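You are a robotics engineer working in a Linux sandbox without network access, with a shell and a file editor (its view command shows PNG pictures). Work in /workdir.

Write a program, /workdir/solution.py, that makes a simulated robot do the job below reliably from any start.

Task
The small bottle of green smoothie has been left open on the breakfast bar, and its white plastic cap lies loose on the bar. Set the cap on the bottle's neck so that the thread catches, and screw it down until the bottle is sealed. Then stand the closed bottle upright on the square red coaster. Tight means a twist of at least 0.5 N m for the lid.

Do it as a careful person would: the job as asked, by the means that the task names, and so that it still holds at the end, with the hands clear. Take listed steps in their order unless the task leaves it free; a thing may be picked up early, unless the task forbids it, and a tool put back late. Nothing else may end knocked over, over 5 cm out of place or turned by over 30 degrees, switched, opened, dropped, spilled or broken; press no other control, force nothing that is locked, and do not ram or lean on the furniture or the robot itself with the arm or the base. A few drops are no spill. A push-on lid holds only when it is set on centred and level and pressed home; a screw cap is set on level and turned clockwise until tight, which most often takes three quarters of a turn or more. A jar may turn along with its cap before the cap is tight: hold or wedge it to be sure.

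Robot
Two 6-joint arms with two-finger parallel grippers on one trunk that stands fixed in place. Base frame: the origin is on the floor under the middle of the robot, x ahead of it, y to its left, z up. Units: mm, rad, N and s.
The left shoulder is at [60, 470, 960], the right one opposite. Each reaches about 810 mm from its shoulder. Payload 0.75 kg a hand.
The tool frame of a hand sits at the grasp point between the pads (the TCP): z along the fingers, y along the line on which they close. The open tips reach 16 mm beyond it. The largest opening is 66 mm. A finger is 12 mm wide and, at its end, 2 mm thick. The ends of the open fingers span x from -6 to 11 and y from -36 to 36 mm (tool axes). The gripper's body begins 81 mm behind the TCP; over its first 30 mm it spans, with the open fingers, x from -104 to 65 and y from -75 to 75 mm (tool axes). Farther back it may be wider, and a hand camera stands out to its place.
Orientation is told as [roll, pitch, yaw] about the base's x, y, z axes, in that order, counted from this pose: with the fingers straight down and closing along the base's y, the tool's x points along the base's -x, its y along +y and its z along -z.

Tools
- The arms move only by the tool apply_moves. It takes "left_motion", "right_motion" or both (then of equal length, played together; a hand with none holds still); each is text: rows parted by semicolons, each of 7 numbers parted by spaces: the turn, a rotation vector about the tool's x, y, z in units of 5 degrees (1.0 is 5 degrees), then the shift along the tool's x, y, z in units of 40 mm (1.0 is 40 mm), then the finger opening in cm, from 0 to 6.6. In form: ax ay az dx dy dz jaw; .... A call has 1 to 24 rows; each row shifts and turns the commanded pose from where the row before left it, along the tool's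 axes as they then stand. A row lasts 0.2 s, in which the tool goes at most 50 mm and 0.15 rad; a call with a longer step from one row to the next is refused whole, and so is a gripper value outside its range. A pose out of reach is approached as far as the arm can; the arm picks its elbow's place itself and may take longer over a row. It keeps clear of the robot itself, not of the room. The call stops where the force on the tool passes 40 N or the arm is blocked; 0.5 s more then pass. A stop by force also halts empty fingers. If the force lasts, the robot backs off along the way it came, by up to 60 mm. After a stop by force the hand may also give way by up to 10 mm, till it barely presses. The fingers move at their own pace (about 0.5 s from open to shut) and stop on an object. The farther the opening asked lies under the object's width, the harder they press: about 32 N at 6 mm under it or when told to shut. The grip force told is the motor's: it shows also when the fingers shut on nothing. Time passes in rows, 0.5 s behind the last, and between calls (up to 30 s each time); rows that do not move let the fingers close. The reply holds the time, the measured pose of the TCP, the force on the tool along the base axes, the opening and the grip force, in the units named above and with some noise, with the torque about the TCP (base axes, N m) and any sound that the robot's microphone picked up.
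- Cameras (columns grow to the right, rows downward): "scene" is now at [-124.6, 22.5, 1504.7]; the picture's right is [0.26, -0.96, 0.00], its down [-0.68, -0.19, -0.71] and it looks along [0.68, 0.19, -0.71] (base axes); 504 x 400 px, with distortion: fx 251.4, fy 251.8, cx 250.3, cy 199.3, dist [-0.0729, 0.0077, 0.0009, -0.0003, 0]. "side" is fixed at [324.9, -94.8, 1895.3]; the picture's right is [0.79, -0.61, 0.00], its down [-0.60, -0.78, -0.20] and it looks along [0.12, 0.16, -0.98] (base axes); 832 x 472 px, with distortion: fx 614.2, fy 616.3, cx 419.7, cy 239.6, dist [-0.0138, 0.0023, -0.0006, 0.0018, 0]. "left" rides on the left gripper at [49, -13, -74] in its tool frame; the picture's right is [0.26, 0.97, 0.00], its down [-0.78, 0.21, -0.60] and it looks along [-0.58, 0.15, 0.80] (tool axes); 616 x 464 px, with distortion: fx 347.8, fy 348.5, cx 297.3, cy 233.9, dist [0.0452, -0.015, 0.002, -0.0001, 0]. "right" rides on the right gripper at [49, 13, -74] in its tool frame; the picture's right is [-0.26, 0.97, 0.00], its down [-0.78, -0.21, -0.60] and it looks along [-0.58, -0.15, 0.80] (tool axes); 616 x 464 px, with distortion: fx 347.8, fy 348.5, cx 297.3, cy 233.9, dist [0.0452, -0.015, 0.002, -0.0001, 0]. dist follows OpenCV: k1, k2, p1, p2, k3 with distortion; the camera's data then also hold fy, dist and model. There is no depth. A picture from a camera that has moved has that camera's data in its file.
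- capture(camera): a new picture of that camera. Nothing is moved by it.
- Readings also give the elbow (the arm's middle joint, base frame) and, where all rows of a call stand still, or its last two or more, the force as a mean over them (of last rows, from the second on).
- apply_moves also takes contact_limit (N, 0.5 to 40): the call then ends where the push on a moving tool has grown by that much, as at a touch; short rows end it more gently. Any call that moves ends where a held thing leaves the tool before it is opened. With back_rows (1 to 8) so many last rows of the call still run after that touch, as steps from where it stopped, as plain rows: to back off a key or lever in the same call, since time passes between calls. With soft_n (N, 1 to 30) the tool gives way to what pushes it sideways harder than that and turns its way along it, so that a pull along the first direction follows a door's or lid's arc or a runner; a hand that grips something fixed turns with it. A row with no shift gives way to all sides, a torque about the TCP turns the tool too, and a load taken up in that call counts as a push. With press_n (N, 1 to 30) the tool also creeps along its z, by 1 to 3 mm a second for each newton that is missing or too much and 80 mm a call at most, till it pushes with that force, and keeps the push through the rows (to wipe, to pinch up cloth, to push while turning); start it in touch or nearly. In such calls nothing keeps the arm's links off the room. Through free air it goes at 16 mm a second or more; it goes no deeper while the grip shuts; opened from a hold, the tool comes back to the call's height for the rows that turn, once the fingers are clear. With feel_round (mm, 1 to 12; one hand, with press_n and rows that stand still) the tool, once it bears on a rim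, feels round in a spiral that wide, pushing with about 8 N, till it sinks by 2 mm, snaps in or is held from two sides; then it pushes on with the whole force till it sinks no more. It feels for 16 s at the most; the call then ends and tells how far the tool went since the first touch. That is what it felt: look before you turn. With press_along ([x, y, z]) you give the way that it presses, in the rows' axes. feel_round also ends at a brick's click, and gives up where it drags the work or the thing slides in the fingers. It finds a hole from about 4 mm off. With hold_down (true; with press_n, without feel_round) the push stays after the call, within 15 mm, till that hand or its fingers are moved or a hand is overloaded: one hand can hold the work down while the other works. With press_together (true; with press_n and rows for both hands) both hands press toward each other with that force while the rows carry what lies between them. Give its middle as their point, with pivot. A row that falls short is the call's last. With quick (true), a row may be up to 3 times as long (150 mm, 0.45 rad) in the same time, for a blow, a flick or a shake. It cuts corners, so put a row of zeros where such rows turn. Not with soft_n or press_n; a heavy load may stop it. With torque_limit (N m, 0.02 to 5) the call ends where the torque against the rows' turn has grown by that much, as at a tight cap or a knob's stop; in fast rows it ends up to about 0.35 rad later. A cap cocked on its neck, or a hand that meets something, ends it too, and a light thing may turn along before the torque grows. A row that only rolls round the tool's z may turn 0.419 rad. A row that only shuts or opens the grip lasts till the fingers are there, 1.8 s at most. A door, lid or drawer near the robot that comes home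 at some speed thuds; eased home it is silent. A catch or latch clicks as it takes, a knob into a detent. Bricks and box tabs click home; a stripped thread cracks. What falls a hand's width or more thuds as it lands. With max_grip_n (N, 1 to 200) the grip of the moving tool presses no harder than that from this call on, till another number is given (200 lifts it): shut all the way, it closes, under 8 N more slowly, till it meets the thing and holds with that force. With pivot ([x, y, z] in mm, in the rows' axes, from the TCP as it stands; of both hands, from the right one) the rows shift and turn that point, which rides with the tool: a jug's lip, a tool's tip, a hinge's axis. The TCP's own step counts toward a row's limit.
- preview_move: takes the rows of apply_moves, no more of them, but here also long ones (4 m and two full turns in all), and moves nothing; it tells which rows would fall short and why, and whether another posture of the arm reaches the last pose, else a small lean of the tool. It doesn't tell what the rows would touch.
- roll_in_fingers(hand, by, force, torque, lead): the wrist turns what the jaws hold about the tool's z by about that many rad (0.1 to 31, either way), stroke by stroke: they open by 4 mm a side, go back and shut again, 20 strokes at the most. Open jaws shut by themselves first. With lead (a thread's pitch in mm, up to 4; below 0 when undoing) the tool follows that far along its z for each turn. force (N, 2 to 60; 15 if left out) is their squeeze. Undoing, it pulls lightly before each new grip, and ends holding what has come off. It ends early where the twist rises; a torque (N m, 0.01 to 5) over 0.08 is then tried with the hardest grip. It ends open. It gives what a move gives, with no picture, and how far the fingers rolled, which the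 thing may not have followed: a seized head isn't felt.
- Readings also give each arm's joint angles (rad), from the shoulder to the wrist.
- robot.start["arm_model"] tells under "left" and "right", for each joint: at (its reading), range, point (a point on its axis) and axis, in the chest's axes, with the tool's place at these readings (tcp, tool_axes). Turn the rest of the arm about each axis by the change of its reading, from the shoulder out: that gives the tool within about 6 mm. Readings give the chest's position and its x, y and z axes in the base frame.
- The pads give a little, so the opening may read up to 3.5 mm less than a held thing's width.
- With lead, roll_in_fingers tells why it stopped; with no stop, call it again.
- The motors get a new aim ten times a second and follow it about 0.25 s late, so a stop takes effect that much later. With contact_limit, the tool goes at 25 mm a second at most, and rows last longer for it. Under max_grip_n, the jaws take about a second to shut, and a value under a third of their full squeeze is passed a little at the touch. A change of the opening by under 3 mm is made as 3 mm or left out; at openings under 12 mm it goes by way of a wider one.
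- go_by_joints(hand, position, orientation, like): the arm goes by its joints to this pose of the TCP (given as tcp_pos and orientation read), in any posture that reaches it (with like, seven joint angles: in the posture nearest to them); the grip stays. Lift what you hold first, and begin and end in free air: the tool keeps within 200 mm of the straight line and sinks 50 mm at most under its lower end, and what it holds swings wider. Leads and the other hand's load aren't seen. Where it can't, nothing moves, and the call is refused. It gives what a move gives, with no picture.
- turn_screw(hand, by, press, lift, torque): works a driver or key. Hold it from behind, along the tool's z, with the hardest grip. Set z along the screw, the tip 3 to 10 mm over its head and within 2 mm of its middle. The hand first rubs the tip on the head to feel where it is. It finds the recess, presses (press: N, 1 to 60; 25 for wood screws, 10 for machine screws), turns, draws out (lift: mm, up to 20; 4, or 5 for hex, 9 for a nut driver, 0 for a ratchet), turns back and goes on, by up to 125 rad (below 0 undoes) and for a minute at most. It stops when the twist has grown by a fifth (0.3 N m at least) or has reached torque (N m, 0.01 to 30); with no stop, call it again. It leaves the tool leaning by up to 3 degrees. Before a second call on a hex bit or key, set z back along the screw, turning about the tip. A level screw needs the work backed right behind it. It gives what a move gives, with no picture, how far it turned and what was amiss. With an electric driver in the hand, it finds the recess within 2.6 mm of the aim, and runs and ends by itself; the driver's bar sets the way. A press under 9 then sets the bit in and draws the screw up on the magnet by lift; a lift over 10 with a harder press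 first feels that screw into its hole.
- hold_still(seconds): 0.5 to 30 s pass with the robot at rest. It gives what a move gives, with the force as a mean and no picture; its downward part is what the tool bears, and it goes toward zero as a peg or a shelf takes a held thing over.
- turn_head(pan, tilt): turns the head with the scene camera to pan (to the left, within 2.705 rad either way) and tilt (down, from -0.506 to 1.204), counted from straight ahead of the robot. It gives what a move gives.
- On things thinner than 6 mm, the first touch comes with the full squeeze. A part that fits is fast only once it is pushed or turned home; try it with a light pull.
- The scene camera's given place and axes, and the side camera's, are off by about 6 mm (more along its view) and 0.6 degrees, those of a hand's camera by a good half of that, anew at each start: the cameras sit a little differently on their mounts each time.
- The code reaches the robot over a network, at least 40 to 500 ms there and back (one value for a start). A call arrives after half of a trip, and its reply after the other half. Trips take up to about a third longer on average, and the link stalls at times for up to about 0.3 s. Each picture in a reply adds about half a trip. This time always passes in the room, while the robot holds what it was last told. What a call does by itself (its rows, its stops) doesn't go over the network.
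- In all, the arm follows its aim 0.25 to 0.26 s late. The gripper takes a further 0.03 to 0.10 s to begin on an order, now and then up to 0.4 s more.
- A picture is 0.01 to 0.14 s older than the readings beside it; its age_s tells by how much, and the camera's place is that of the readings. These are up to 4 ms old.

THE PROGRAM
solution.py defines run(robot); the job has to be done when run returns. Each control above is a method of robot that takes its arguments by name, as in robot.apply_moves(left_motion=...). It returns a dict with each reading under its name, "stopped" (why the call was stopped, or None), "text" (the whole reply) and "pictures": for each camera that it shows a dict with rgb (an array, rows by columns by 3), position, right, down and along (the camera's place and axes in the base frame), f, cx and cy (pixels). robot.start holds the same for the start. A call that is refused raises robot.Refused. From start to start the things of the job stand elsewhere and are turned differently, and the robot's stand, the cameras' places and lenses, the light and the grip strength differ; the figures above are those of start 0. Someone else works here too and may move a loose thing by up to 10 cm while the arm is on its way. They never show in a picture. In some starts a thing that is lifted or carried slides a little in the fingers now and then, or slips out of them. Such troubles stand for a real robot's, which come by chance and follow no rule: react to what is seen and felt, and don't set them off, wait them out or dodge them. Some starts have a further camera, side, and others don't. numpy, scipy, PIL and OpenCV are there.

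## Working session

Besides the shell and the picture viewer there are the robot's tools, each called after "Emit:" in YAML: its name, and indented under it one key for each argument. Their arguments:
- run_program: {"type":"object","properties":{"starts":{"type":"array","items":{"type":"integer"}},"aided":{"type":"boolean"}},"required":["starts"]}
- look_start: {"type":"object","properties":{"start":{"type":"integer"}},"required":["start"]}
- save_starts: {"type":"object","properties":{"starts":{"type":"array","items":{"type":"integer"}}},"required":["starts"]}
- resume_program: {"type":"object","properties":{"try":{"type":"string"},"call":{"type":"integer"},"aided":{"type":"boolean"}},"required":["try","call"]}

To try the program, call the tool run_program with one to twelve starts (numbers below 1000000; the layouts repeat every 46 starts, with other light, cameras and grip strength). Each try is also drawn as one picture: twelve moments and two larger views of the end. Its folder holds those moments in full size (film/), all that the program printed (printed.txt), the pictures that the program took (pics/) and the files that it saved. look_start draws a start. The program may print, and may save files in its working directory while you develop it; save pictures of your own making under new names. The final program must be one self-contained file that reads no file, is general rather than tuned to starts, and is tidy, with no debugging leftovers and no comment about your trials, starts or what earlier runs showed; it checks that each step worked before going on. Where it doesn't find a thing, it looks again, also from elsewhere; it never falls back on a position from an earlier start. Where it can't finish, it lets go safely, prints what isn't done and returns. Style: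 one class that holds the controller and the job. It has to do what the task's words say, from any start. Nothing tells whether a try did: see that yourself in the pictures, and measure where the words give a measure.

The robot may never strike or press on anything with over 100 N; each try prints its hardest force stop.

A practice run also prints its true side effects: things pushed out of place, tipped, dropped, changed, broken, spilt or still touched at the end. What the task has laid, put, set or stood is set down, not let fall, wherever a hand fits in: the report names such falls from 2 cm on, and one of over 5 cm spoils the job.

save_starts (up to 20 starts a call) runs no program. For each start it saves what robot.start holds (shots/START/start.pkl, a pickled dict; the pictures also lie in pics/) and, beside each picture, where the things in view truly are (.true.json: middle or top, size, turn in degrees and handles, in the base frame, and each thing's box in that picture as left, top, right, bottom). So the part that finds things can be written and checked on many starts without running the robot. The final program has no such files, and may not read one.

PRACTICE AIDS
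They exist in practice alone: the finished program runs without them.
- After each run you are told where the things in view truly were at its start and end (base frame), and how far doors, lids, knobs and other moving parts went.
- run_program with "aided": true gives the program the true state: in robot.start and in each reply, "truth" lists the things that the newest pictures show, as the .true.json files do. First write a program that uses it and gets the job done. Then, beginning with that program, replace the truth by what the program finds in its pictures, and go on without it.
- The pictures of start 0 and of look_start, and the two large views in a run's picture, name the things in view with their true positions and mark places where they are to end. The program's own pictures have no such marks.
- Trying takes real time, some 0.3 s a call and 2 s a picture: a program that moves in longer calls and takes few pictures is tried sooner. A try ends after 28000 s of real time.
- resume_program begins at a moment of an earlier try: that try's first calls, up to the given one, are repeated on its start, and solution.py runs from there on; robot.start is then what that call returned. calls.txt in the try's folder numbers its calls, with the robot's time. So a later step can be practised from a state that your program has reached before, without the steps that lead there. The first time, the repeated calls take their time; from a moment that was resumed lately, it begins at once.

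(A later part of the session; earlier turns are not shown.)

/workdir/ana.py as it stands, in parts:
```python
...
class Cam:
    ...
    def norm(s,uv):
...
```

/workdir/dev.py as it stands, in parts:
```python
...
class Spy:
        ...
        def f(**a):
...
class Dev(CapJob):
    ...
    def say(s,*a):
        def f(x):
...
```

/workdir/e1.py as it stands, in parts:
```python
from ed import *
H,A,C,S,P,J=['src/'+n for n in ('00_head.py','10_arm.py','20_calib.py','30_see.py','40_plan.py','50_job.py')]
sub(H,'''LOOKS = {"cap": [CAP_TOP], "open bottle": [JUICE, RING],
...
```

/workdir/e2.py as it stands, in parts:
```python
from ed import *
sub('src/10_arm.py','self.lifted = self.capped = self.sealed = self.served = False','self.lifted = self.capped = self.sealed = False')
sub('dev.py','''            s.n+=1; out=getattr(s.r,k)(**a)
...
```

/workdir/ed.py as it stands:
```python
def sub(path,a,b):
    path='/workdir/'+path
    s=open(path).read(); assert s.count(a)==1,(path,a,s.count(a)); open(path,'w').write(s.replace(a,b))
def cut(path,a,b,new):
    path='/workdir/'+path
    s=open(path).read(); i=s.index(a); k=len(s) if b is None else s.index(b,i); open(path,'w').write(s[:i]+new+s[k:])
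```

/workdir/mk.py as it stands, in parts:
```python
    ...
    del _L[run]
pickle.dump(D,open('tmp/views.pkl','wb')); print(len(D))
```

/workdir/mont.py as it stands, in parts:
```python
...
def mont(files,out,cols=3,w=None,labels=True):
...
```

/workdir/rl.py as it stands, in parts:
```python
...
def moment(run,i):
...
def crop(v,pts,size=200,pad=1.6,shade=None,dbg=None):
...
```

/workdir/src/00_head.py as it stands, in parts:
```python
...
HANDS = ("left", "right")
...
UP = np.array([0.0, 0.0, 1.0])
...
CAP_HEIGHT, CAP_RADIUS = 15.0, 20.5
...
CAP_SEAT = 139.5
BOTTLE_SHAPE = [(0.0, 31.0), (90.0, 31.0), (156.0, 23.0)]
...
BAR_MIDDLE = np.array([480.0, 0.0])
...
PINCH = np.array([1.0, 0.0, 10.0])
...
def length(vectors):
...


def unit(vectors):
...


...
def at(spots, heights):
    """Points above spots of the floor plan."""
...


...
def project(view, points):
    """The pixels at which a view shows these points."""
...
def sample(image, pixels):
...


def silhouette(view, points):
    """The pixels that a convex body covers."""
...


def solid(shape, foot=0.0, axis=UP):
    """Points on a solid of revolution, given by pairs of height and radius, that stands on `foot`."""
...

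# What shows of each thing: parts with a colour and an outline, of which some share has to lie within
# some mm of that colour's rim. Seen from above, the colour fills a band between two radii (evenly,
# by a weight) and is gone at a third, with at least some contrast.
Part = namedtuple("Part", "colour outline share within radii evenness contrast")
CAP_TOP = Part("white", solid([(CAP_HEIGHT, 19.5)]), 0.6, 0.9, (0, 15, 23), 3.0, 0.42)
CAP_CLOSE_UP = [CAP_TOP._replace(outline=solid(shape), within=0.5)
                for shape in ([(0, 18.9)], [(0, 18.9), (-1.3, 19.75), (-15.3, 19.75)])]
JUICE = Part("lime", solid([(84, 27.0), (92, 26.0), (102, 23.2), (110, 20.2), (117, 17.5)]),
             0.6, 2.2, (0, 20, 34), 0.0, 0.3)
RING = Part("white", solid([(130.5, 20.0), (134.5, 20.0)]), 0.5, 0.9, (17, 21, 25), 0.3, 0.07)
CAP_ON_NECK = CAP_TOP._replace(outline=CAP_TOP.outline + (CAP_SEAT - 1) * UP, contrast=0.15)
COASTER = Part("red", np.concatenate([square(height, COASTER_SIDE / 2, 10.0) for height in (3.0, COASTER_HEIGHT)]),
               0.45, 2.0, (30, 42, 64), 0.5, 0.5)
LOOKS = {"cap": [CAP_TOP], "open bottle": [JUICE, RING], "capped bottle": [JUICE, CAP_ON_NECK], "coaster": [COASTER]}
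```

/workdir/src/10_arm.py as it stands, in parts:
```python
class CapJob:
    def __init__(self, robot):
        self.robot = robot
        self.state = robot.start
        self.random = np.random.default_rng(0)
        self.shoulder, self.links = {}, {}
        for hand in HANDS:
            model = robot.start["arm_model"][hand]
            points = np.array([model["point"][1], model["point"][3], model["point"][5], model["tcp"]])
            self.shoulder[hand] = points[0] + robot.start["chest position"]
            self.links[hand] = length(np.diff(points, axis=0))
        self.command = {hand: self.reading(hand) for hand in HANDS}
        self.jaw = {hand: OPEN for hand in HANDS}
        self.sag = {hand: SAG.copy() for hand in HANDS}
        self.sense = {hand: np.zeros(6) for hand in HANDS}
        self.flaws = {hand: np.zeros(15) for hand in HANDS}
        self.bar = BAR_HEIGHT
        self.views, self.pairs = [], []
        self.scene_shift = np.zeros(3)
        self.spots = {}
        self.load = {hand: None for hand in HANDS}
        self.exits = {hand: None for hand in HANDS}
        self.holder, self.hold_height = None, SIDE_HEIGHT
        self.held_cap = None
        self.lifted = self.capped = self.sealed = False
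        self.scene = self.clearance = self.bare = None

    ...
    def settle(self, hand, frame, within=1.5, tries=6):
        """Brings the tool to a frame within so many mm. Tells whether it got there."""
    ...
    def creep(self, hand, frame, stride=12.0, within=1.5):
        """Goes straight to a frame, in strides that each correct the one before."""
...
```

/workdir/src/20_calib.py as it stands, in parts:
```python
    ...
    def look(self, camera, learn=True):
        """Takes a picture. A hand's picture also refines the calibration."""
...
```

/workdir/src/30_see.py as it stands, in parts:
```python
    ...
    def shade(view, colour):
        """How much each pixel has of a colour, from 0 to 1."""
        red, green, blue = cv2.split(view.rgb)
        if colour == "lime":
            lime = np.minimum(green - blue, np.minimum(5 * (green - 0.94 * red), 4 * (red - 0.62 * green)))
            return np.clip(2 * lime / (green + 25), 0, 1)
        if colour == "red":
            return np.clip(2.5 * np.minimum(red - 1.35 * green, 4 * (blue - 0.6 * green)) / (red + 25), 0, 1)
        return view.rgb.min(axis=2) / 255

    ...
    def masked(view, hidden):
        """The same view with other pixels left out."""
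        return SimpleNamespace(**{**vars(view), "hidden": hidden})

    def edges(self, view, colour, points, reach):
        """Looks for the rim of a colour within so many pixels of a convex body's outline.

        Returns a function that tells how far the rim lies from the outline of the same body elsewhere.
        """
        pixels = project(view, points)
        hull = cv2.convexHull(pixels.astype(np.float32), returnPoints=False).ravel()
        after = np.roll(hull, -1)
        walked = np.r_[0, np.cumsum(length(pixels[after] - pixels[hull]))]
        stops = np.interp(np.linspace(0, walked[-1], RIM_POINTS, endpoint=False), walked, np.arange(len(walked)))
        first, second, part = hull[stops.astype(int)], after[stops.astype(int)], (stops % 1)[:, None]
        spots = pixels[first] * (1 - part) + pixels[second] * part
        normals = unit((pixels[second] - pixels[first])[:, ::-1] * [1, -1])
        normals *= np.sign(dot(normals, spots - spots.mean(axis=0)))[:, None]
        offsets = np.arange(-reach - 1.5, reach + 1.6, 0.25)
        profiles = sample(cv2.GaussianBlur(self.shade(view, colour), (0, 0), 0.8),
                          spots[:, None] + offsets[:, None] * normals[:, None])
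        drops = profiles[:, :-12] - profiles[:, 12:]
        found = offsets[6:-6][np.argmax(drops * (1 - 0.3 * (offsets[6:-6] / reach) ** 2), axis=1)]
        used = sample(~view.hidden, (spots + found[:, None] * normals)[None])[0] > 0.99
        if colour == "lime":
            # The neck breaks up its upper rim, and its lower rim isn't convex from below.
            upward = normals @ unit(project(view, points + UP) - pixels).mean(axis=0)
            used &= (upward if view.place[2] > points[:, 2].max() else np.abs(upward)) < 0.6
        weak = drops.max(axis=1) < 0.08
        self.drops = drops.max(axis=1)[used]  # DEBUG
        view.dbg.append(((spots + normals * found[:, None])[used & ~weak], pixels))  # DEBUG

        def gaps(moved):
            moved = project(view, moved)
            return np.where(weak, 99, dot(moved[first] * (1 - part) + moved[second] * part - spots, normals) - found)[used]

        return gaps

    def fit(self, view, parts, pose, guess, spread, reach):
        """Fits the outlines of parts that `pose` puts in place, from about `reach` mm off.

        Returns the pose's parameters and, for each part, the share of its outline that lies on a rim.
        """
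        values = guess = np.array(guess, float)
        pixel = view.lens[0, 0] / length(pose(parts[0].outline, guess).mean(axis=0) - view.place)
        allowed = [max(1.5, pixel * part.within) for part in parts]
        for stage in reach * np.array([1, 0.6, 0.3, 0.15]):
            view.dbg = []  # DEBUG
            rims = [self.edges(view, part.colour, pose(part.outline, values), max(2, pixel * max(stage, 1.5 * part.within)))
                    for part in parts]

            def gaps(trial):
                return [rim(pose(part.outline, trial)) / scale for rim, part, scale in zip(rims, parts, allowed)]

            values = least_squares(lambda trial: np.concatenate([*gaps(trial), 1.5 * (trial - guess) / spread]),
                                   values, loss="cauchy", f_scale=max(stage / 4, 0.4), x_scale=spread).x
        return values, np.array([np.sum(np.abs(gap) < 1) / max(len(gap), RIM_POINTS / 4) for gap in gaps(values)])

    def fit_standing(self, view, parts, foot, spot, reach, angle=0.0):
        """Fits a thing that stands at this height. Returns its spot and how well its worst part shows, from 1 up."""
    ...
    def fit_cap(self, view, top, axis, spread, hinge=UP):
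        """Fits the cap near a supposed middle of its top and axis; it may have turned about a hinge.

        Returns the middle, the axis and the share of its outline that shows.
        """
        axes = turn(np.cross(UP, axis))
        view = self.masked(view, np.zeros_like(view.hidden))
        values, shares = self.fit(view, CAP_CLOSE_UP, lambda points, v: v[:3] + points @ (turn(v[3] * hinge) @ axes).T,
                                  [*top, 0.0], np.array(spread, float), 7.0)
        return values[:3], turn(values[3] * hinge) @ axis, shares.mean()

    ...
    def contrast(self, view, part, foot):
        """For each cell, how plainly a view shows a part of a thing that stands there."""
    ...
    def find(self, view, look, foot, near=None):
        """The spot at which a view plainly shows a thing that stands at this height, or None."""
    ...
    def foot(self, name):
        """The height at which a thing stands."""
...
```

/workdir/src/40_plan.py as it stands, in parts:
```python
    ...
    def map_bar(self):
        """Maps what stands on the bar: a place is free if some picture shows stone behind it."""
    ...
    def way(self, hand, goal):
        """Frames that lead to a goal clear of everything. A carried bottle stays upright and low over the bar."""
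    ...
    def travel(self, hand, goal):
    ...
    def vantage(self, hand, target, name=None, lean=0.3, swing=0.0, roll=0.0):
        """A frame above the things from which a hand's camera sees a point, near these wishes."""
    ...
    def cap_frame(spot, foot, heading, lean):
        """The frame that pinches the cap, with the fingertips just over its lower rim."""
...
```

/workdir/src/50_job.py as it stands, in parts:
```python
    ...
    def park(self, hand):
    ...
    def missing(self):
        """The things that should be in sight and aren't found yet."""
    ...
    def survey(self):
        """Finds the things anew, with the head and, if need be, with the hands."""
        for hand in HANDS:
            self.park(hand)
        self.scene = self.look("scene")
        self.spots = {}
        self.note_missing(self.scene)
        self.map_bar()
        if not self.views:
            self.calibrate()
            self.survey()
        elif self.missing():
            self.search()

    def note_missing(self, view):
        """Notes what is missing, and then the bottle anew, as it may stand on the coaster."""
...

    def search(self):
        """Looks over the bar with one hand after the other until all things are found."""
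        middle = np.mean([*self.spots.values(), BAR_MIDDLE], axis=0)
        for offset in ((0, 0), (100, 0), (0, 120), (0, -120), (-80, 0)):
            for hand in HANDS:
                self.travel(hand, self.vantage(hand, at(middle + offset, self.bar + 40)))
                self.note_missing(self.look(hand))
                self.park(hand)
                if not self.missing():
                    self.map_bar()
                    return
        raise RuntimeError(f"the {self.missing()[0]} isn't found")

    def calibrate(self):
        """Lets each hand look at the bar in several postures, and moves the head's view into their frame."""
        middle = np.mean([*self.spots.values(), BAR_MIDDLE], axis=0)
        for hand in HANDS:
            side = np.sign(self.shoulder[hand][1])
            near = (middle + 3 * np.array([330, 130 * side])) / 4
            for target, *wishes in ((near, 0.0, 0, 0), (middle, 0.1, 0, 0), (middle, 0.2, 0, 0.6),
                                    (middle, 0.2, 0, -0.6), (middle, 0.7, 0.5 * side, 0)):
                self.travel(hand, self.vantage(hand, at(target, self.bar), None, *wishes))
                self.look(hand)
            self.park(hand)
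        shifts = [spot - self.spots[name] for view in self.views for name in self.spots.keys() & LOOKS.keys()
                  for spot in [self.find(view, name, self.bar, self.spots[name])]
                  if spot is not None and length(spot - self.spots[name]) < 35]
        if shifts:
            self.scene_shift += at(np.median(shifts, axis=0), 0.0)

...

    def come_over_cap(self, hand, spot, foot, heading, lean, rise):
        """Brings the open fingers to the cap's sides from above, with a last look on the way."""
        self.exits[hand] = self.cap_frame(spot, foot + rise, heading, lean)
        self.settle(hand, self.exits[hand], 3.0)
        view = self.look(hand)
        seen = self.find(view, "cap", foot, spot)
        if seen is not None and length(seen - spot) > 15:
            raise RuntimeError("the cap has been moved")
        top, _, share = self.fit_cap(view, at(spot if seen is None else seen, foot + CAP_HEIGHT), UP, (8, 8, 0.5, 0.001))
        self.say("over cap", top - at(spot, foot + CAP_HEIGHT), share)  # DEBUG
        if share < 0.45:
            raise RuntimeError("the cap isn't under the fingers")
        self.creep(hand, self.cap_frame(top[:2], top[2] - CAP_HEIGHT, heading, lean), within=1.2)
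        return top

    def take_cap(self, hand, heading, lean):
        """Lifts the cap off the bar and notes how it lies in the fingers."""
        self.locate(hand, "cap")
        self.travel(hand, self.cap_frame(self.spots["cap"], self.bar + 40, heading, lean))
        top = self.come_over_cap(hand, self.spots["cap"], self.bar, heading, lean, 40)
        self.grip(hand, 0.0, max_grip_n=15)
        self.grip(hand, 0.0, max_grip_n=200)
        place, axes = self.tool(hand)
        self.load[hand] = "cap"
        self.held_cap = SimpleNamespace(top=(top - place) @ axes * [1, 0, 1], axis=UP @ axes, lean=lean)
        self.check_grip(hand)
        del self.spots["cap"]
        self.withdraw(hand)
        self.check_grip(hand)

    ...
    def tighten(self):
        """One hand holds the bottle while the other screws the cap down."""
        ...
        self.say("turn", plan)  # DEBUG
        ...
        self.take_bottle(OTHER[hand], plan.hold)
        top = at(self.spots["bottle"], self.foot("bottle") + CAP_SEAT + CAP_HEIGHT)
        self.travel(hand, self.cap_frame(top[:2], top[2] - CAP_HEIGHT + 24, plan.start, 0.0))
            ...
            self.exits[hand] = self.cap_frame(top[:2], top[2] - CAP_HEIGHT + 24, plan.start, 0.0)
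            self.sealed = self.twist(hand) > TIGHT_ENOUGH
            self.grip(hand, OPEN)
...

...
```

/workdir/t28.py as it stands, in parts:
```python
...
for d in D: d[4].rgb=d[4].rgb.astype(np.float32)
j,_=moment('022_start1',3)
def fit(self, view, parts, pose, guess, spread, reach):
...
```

```bash
cd /workdir && cat > e3.py <<'EOF'
from ed import *
H,A,C,S,P,J=['src/'+n for n in ('00_head.py','10_arm.py','20_calib.py','30_see.py','40_plan.py','50_job.py')]
cut(H,'# What shows of each thing','JUICE =','''# What shows of each thing: parts with a colour and an outline, of which some share has to lie within
# some mm of a rim at which the colour drops. Seen from above, the colour fills a band between two radii
# (evenly, by a weight) and is gone at a third, with at least some contrast.
Part = namedtuple("Part", "colour outline share within radii evenness contrast drop", defaults=[0.08])
CAP_SHAPE = [(CAP_HEIGHT, 19.3), (13.7, 20.2), (0.0, 20.2)]
CAP = Part("white", solid(CAP_SHAPE), 0.45, 0.9, (0, 15, 24), 3.0, 0.4, 0.25)
CAP_UNDER_HAND = [CAP._replace(outline=solid(shape), share=0.36, within=0.6, drop=0.08)
                  for shape in (CAP_SHAPE[:1], CAP_SHAPE)]
CAP_IN_HAND = [CAP._replace(outline=solid(shape), within=0.5, drop=0.08)
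               for shape in ([(0, 18.9)], [(0, 18.9), (-1.3, 19.75), (-15.3, 19.75)])]
CAP_ON_NECK = Part("white", solid([(CAP_SEAT + CAP_HEIGHT - 1, 19.5)]), 0.6, 0.9, (0, 15, 23), 3.0, 0.15)
''')
sub(H,'''CAP_ON_NECK = CAP_TOP._replace(outline=CAP_TOP.outline + (CAP_SEAT - 1) * UP, contrast=0.15)
''','')
sub(H,'"cap": [CAP_TOP]','"cap": [CAP]')
sub(S,'def edges(self, view, colour, points, reach):','def edges(self, view, part, points, reach):')
sub(S,'''first, second, part = hull[stops.astype(int)], after[stops.astype(int)], (stops % 1)[:, None]
        spots = pixels[first] * (1 - part) + pixels[second] * part''','''first, second, mix = hull[stops.astype(int)], after[stops.astype(int)], (stops % 1)[:, None]
        spots = pixels[first] * (1 - mix) + pixels[second] * mix''')
sub(S,'self.shade(view, colour), (0, 0), 0.8)','self.shade(view, part.colour), (0, 0), 0.8)')
sub(S,'''        if colour == "lime":
            # The neck''','''        if part.colour == "lime":
            # The neck''')
sub(S,'weak = drops.max(axis=1) < 0.08','weak = drops.max(axis=1) < part.drop')
sub(S,'''        self.drops = drops.max(axis=1)[used]  # DEBUG
''','')
sub(S,'moved[first] * (1 - part) + moved[second] * part','moved[first] * (1 - mix) + moved[second] * mix')
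sub(S,'self.edges(view, part.colour, pose','self.edges(view, part, pose')
sub(S,'Looks for the rim of a colour','Looks for the rim of a part\'s colour')
sub(S,'CAP_CLOSE_UP','CAP_IN_HAND')
sub(S,'''        view = self.masked(view, np.zeros_like(view.hidden))
        values''','''        view = self.masked(view, False)
        values''')
sub(S,'''{**vars(view), "hidden": hidden})''','''{**vars(view), "hidden": np.broadcast_to(hidden, view.hidden.shape)})''')
cut(J,'    def come_over_cap(','    def take_cap(','''    def come_over_cap(self, hand, spot, foot, heading, lean, rise):
        """Brings the open fingers to the cap's sides from above, with a last look on the way. Returns its spot."""
        self.exits[hand] = self.cap_frame(spot, foot + rise, heading, lean)
        self.settle(hand, self.exits[hand], 3.0)
        view = self.masked(self.look(hand), False)
        ahead = unit(spot - view.place[:2])
        seen, quality = max((self.fit_standing(view, CAP_UNDER_HAND, foot, spot + step * ahead, 6.0)
                             for step in (0, -5, 5)), key=lambda fit: fit[1])
        self.say("over cap", seen - spot, float(quality))  # DEBUG
        if quality < 1 or length(seen - spot) > 15:
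            raise RuntimeError("the cap isn't under the fingers")
        self.creep(hand, self.cap_frame(seen, foot, heading, lean), within=1.2)
        return seen

''')
sub(J,'''        top = self.come_over_cap(hand, self.spots["cap"], self.bar, heading, lean, 40)
''','''        top = at(self.come_over_cap(hand, self.spots["cap"], self.bar, heading, lean, 40), self.bar + CAP_HEIGHT)
''')
cut(J,'        top = at(self.spots["bottle"], self.foot("bottle") + CAP_SEAT + CAP_HEIGHT)','            self.sealed = self.twist','''        spot, foot = self.spots["bottle"], self.foot("bottle") + CAP_SEAT - 1
        self.travel(hand, self.cap_frame(spot, foot + 24, plan.start, 0.0))
        for stroke in range(9):
            spot = self.come_over_cap(hand, spot, foot, plan.start, 0.0, 0 if stroke else 24)
            self.exits[hand] = self.cap_frame(spot, foot + 24, plan.start, 0.0)
''')
EOF
python3 e3.py && cat > t31.py <<'EOF'
from t28 import *
EOF
sed -i 's/CAP_TOP/CAP/g' t28.py; cat >> t31.py <<'EOF'
E=[];ims=[]
for run,i,(p,A),bar,v,top,l in D:
    v=j.masked(v,False); foot=bar+(CAP_SEAT-1 if top[2]>1000 else 0)
    g=(p+A@PINCH)[:2]; ahead=unit(g-v.place[:2])
    F=[j.fit_standing(v,CAP_UNDER_HAND,foot,g+s*ahead,6.) for s in (0,-5,5)]
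    s,q=max(F,key=lambda f:f[1]); E.append((q,run,i,s-g,max(length(f[0]-s) for f in F)))
    j.fit_standing(v,CAP_UNDER_HAND,foot,s,2.)
    ims.append(crop(v,solid(CAP_SHAPE,at(s,foot)),250,1.3,dbg=v.dbg))
o=np.argsort([e[0] for e in E])
for k in o[:12]: print(E[k])
print(np.percentile([e[0] for e in E],[0,10,50,90]),np.percentile([e[4] for e in E],[50,90,100]))
mont([ims[k] for k in o[:12]],'tmp/m.png',6)
EOF
python3 t31.py & cat > t29.py <<'EOF'
from rl import *
D=pickle.load(open('tmp/views.pkl','rb'))
j,_=moment('022_start1',3)
n=[0,0,0,0]
for run,i,bar,v,T,vis in D:
    v.rgb=v.rgb.astype(np.float32); j.bar=bar
    v.hidden|=silhouette(v,solid(BOTTLE_SHAPE,at(T['bottle'],bar)))
    s=j.find(v,'cap',bar)
    px=project(v,at(T['cap'],bar+10)); there=T['cap'][2]<930 and sample(~v.hidden,px[None,None])[0,0]>.99 and unit(v.place-at(T['cap'],bar))[2]>.42
    if s is None:
        if there: print('miss',run,i,v.camera,px); n[1]+=1
    elif T['cap'][2]<930 and length(s-T['cap'][:2])<22: n[0]+=1
    else: print('false',run,i,v.camera,s,there); n[2]+=1
    v.rgb=None
print(n)
EOF
python3 t29.py; wait
```

```text
(np.float64(1.1574074074074074), '020_start3', 44, array([-0.76,  0.99]), np.float64(3.442161149510145))
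(np.float64(1.412037037037037), '020_start7', 29, array([-0.34,  2.56]), np.float64(0.015430208069144075))
(np.float64(1.4583333333333335), '022_start8', 33, array([-1.93,  1.17]), np.float64(0.007681307918683301))
(np.float64(1.4814814814814816), '020_start7', 28, array([4.67, 0.64]), np.float64(0.019326562210268176))
(np.float64(1.4814814814814816), '022_start15', 40, array([3.87, 1.67]), np.float64(0.08740669314568968))
(np.float64(1.5046296296296295), '022_start15', 46, array([3.63, 0.76]), np.float64(0.019573877467641575))
(np.float64(1.527777777777778), '020_start3', 49, array([-1.73, -2.57]), np.float64(0.015470794839413172))
(np.float64(1.527777777777778), '020_start3', 54, array([-0.66, -1.93]), np.float64(0.022138222644360963))
(np.float64(1.527777777777778), '020_start1', 23, array([ 0.27, -0.16]), np.float64(0.02109118251432822))
(np.float64(1.550925925925926), '020_start3', 59, array([-2.64, -1.64]), np.float64(0.012177956975093938))
(np.float64(1.550925925925926), '022_start13', 37, array([1.73, 3.48]), np.float64(0.02208832979589085))
(np.float64(1.5740740740740742), '022_start13', 36, array([-0.36, -0.42]), np.float64(0.02917800411412541))
[1.16 1.53 1.88 2.41] [0.02 0.1  8.39]
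miss 022_start1 1 left [368.95 202.17]
false 022_start11 12 left [709.95 -89.63] False
false 022_start16 18 left [ 560.38 -159.3 ] False
miss 022_start8 3 left [209.3   67.39]
false 020_start4 48 left [677.05 -77.34] False
false 020_start6 73 right [847.25 -74.53] False
false 020_start6 74 right [845.85 -75.  ] False
false 020_start6 75 right [ 529.09 -206.3 ] False
false 020_start6 84 right [848.   -80.94] False
false 020_start6 92 right [840.41 -60.89] False
false 020_start7 41 left [660.21  33.2 ] False
[177, 2, 9, 0]
```

View /workdir/tmp/m.png

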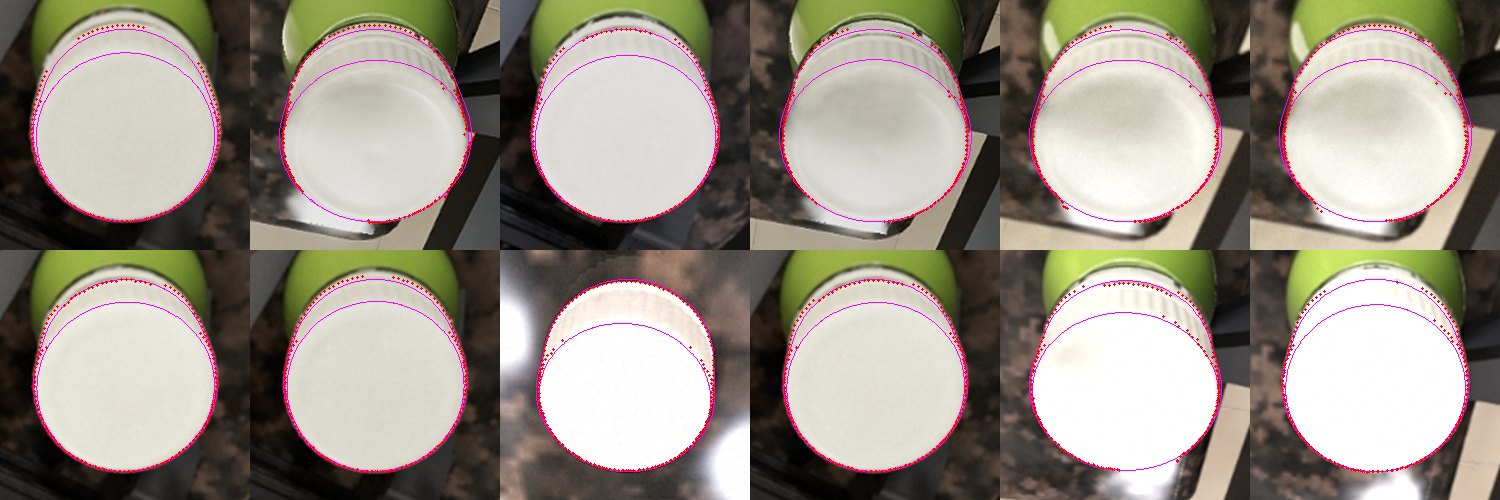

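```bash
cd /workdir && cat > t32.py <<'EOF'
import sys,glob,pickle,re,numpy as np
for d in sorted(sum([glob.glob('runs/%s_*'%a) for a in sys.argv[1:]],[])):
    C=pickle.load(open(d+'/calls.pkl','rb')); last={}; out=[]
    for c in C:
        shut=min(c[3].get(h+'_opening',66) for h in ('left','right'))<60
        for x in c[3].get('truth') or []:
            p=np.array(x['centre']); n=x['name']
            if n in last and np.linalg.norm(p-last[n][0])>8 and (n not in('lid','smoothie bottle') or not any(min(k[3].get(h+'_opening',66) for h in ('left','right'))<60 for k in C[last[n][1]-1:c[0]])): out.append((c[0],n,last[n][0],p))
            last[n]=p,c[0]
    L=open(d+'/say.txt').read().splitlines()
    print(d,out,[l.split(' ',3)[3][8:] for l in L if 'in hand' in l][:1],[l.split()[4] for l in L if ' tilt ' in l][:3], sorted(set(l.split()[4] for l in L if ' slide ' in l),key=float)[-3:])
EOF
python3 t32.py 020 022; grep -B8 -A14 "slides in" runs/022_start16/say.txt | cut -c1-140
```

```text
runs/020_start1 [(234, 'coaster', array([571.,   3., 918.]), array([587.,  -1., 918.]))] ['[0.35 0.   6.3 ] [ 1.13 -0.65  8.24] 0.72'] ['2.00', '1.61'] []
runs/020_start3 [] ['[-1.66  0.    4.62] [-2.85 -0.61  6.91] 0.76'] ['0.05', '-0.12'] []
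runs/020_start4 [] ['[-0.09 -0.    5.59] [-0.33  0.18 11.58] 0.70'] ['5.97', '0.68'] []
runs/020_start6 [] ['[ 1.88 -0.    9.48] [0.86 0.89 9.27] 0.76'] ['0.05', '0.07', '0.10'] []
runs/020_start7 [] ['[-1.39 -0.    5.59] [-1.97 -0.15  6.74] 0.78'] ['0.25', '0.45'] []
runs/020_start8 [] ['[0.95 0.   7.09] [-0.27  0.61  8.07] 0.79'] ['0.31', '0.46', '-0.07'] []
runs/022_start1 [] ['[-1.78  0.    3.83] [-2.05 -0.35  5.26] 0.74'] ['0.44', '0.63'] ['4.00', '4.50', '14.00']
runs/022_start10 [] ['[-0.89  0.    3.8 ] [ 0.78  0.51 10.48] 0.66'] ['-1.61', '-1.58'] ['-0.50', '0.00', '0.50']
runs/022_start11 [] ['[-0.15  0.    4.87] [-0.75  0.15  5.84] 0.74'] ['0.47', '0.12'] ['-0.50', '0.00', '0.50']
runs/022_start12 [] ['[ 0.69 -0.    8.89] [1.2  0.   8.99] 0.73'] ['-2.27', '-2.55'] ['0.00', '0.50', '21.00']
runs/022_start13 [] ['[-2.06 -0.    4.77] [-2.61  0.56  6.33] 0.81'] ['0.02', '-0.41'] ['0.00', '0.50']
runs/022_start14 [] ['[-1.29  0.    5.02] [-1.55 -0.72  6.85] 0.78'] ['-0.13', '0.20'] ['-1.00', '-0.50', '0.00']
runs/022_start15 [] ['[-1.79  0.    3.93] [-1.96 -0.4   5.54] 0.76'] ['0.14', '0.28'] ['-0.50', '0.00', '0.50']
runs/022_start16 [] ['[-0.35  0.    3.75] [-0.72  0.01  4.94] 0.65'] ['-0.05', '0.08'] ['7.50', '8.00', '14.50']
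runs/022_start23 [] ['[-1.27 -0.    3.17] [-1.34  0.09  4.18] 0.68'] ['-0.06', '-0.25'] ['-0.50', '0.00', '0.50']
runs/022_start3 [] ['[-0.8   0.    3.93] [-1.32 -1.    6.61] 0.72'] ['-1.74', '-0.65'] ['-0.50', '0.00', '0.50']
runs/022_start8 [] ['[-1.04 -0.    4.1 ] [-1.9  -0.19  6.39] 0.76'] ['0.68', '0.34'] ['-0.50', '0.00']
runs/022_start9 [] ['[-1.08 -0.    2.83] [ 0.03 -0.23  7.21] 0.73'] ['-1.35', '-1.31'] ['-0.50', '0.00', '0.50']
c30 p12 92s travel left lack 0 [349. -44. 982.] err [-5. -3. -2.]
c32 p12 94s settle left True 2 [-0.26 -0.73 -0.38] [-0.2  0.1 -0.1] [0.6, -1.9, -6.2]
c33 p13 94s side [-2.29  1.04] 1.45
c36 p13 99s settle left True 1 [-0.68  0.05  0.03] [ 0.3 -0.3 -0.1] [-5.1, 17.7, 2.0]
c37 p14 99s side [-2.02  1.04] 1.39
c42 p14 106s settle left True 1 [ 0.47 -0.69  0.75] [-0.4 -0.2  0.1] [-8.4, 19.4, 1.2]
c43 p14 107s grip left 0.00 52.40 28.30 [427.82 -65.06 983.08]
c46 p16 110s slide 14.50 0.75 T [   6.  125. -140.] t0 b0 t0
c46 p16 110s SETBACK the bottle slides in the fingers
c47 p16 111s down -3.1 [-0.92  0.49  2.26] [6.3, -14.4, 3.2] T [   7.  125. -140.] t0 b0 t1
c48 p16 112s down -5.3 [0.04 1.24 4.37] [-5.9, 16.8, 1.0] T [   6.  124. -140.] t0 b0 t0
c50 p16 115s grip left 6.60 65.90 0.10 [428.36 -64.05 997.12]
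c56 p16 123s settle left True 1 [-0.37  0.58 -1.05] [ 0.1 -0.2 -0. ] [4.5, -19.3, -5.0]
c57 p16 129s travel left lack 0 [ 220.  540. 1160.] err [-1.  5.  0.]
c58 p17 129s note scene bottle [424.68 -62.58]  err [0.68 2.42]
c58 p17 129s note scene coaster [614.77  98.48]  err [-0.23 -1.52]
c58 p17 129s note scene cap [431.91  60.51]  err [1.91 0.51]
c58 p17 129s note scene bottle [424.68 -62.58]  err [0.68 2.42]
c58 p17 129s map shift [10.77  8.03  0.  ] bar 914.2
c58 p17 129s carry [310. 120.] room=18 hand=left take=-22 put=-22
c59 p17 145s travel left lack 0 [ 336.   68. 1186.] err [-11.  -3.   5.]
c60 p18 145s note left bottle [425.68 -65.47]  err [ 1.68 -0.47]
c61 p18 150s travel left lack 0 [352. -35. 982.] err [-6. -6.  1.]
```

```bash
cd /workdir && cat > e4.py <<'EOF'
from ed import *
H,A,C,S,P,J=['src/'+n for n in ('00_head.py','10_arm.py','20_calib.py','30_see.py','40_plan.py','50_job.py')]
sub(J,'''        self.spots = {}
        self.note_missing(self.scene)''','''        former, self.spots = self.spots, {}
        self.note_missing(self.scene)''')
sub(J,'            self.search()\n','            self.search(former)\n')
cut(J,'    def search(','    def calibrate(','''    def search(self, former):
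        """Looks for what is missing with the hands: at its former spot, behind the bottle and all over the bar."""
        targets = [former[name] for name in self.missing() if name in former]
        if "bottle" in self.spots:
            targets.append(self.spots["bottle"] + 110 * unit(self.spots["bottle"] - self.scene.place[:2]))
        targets += list(BAR_MIDDLE + [(0, 0), (-60, 170), (-60, -170), (140, 90), (140, -90), (-140, 0)])
        for target in targets:
            for hand in sorted(HANDS, key=lambda hand: length(target - self.shoulder[hand][:2])):
                self.travel(hand, self.vantage(hand, at(target, self.bar + 20)))
                self.note_missing(self.look(hand))
                self.park(hand)
                if not self.missing():
                    self.map_bar()
                    return
        raise RuntimeError(f"the {self.missing()[0]} isn't found")

''')
EOF
python3 e4.py && ./dv.sh; grep -B7 -A6 "slides in" runs/022_start1/say.txt runs/022_start12/say.txt -h | cut -c1-120
```

```text
c38 p13 97s settle left True 2 [-0.36 -0.54 -0.43] [0.1 0.1 0.1] [3.4, 1.3, 4.5]
c39 p14 97s side [0.95 0.03] 1.57
c44 p14 104s settle left True 1 [ 0.73 -0.01 -0.26] [ 0.1  0.2 -0.3] [-18.3, 7.8, 2.5]
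c45 p14 106s grip left 0.00 53.30 33.30 [530.52  96.88 983.24]
c48 p16 108s slide 0.00 0.97 T [-105.   59. -145.] t0 b5 t1
c50 p17 110s slide 0.00 0.96 T [-104.   59. -156.] t0 b16 t1
c52 p18 113s slide 2.50 0.43 T [ -91.   70. -140.] t0 b0 t1
c52 p18 113s SETBACK the bottle slides in the fingers
c53 p18 114s down 16.3 [-1.15 -0.26  2.7 ] [4.5, -2.0, 3.7] T [ -90.   71. -141.] t0 b1 t2
c54 p18 116s down 14.1 [-1.15 -0.26  4.89] [-14.3, 6.5, 2.1] T [ -90.   71. -141.] t0 b1 t2
c55 p18 117s down 11.9 [-0.95 -0.26  7.09] [-4.2, 2.4, 3.6] T [ -90.   71. -141.] t0 b1 t2
c57 p18 120s grip left 6.60 66.00 0.10 [ 517.17   81.74 1001.79]
c63 p18 129s settle left True 1 [ 0.38 -0.36 -0.2 ] [ 0.2 -0.1  0.2] [21.6, -6.5, -5.0]
c64 p18 134s travel left lack 0 [ 220.  540. 1160.] err [-7. -1.  6.]
--
c347 p82 619s slide -1.00 0.85 T [ 0.  0. -3.] t1 b17 t1
c349 p83 621s slide -1.00 0.85 T [ 1. -1. -3.] t1 b17 t1
c351 p84 622s slide -0.50 0.86 T [ 1.  0. -3.] t0 b17 t0
c353 p85 624s slide -1.00 0.84 T [ 0.  0. -2.] t0 b16 t0
c355 p86 626s slide -1.00 0.83 T [ 0.  0. -3.] t0 b17 t0
c357 p87 628s slide -3.50 0.72 T [ 0.  0. -3.] t1 b15 t1
c359 p88 630s slide 14.00 0.59 T [-1.  1. -3.] t1 b11 t1
c359 p88 630s SETBACK the bottle slides in the fingers
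c360 p88 632s down -8.7 [ 0.52  0.86 -1.29] [-0.2, -1.6, 2.5] T [-1.  1. -3.] t1 b7 t1
c361 p88 633s down -10.9 [ 0.52  0.87 -0.39] [-2.1, 5.6, 3.1] T [-1.  0. -3.] t1 b6 t1
c362 p88 634s down -13.1 [0.54 0.49 1.9 ] [-1.1, 3.3, 5.5] T [-1.  0. -3.] t1 b6 t1
c363 p88 635s down -15.3 [0.06 0.32 3.99] [-3.7, 6.6, 4.3] T [-2.  0. -3.] t1 b6 t1
c365 p88 638s grip left 6.60 65.50 0.10 [520.12  18.16 991.17]
c371 p88 647s settle left True 1 [0.82 0.74 0.02] [-0.  -0.3  0. ] [9.4, -15.0, -5.8]
--
c252 p46 423s side [0.34 2.88] 1.67
c255 p46 428s settle right True 1 [-0.47 -0.04  0.09] [ 0.2 -0.   0.1] [-3.9, -19.9, 1.1]
c256 p47 428s side [0.59 3.33] 1.64
c261 p47 435s settle right True 1 [ 0.55  0.13 -0.13] [ 0.  -0.  -0.1] [-6.0, -22.5, 1.7]
c262 p47 436s grip right 0.00 53.40 31.80 [370.35 148.19 983.35]
c265 p49 438s slide 0.00 0.95 T [ 0.  2. -3.] t2 b1 t2
c267 p50 440s slide 21.00 0.86 T [ 0.  0. -3.] t0 b0 t0
c267 p50 440s SETBACK the bottle slides in the fingers
c268 p50 442s down -1.6 [-0.15 -0.22  2.26] [2.2, 15.4, 3.4] T [ 0.  0. -3.] t1 b0 t1
c269 p50 443s down -3.8 [-0.25 -0.22  4.47] [0.3, 0.1, 3.4] T [ 0.  0. -3.] t1 b0 t1
c271 p50 447s grip right 6.60 65.90 0.10 [ 371.54  147.36 1004.58]
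c277 p50 455s settle right True 1 [ 0.04 -0.08  0.65] [-0.1  0.  -0.1] [3.6, 19.4, -3.0]
c279 p50 462s travel right lack 0 [ 220. -540. 1160.] err [-5. -3. -1.]
c280 p51 462s note scene bottle [371.6  148.88] capped err [ 3.6  -3.12]
```

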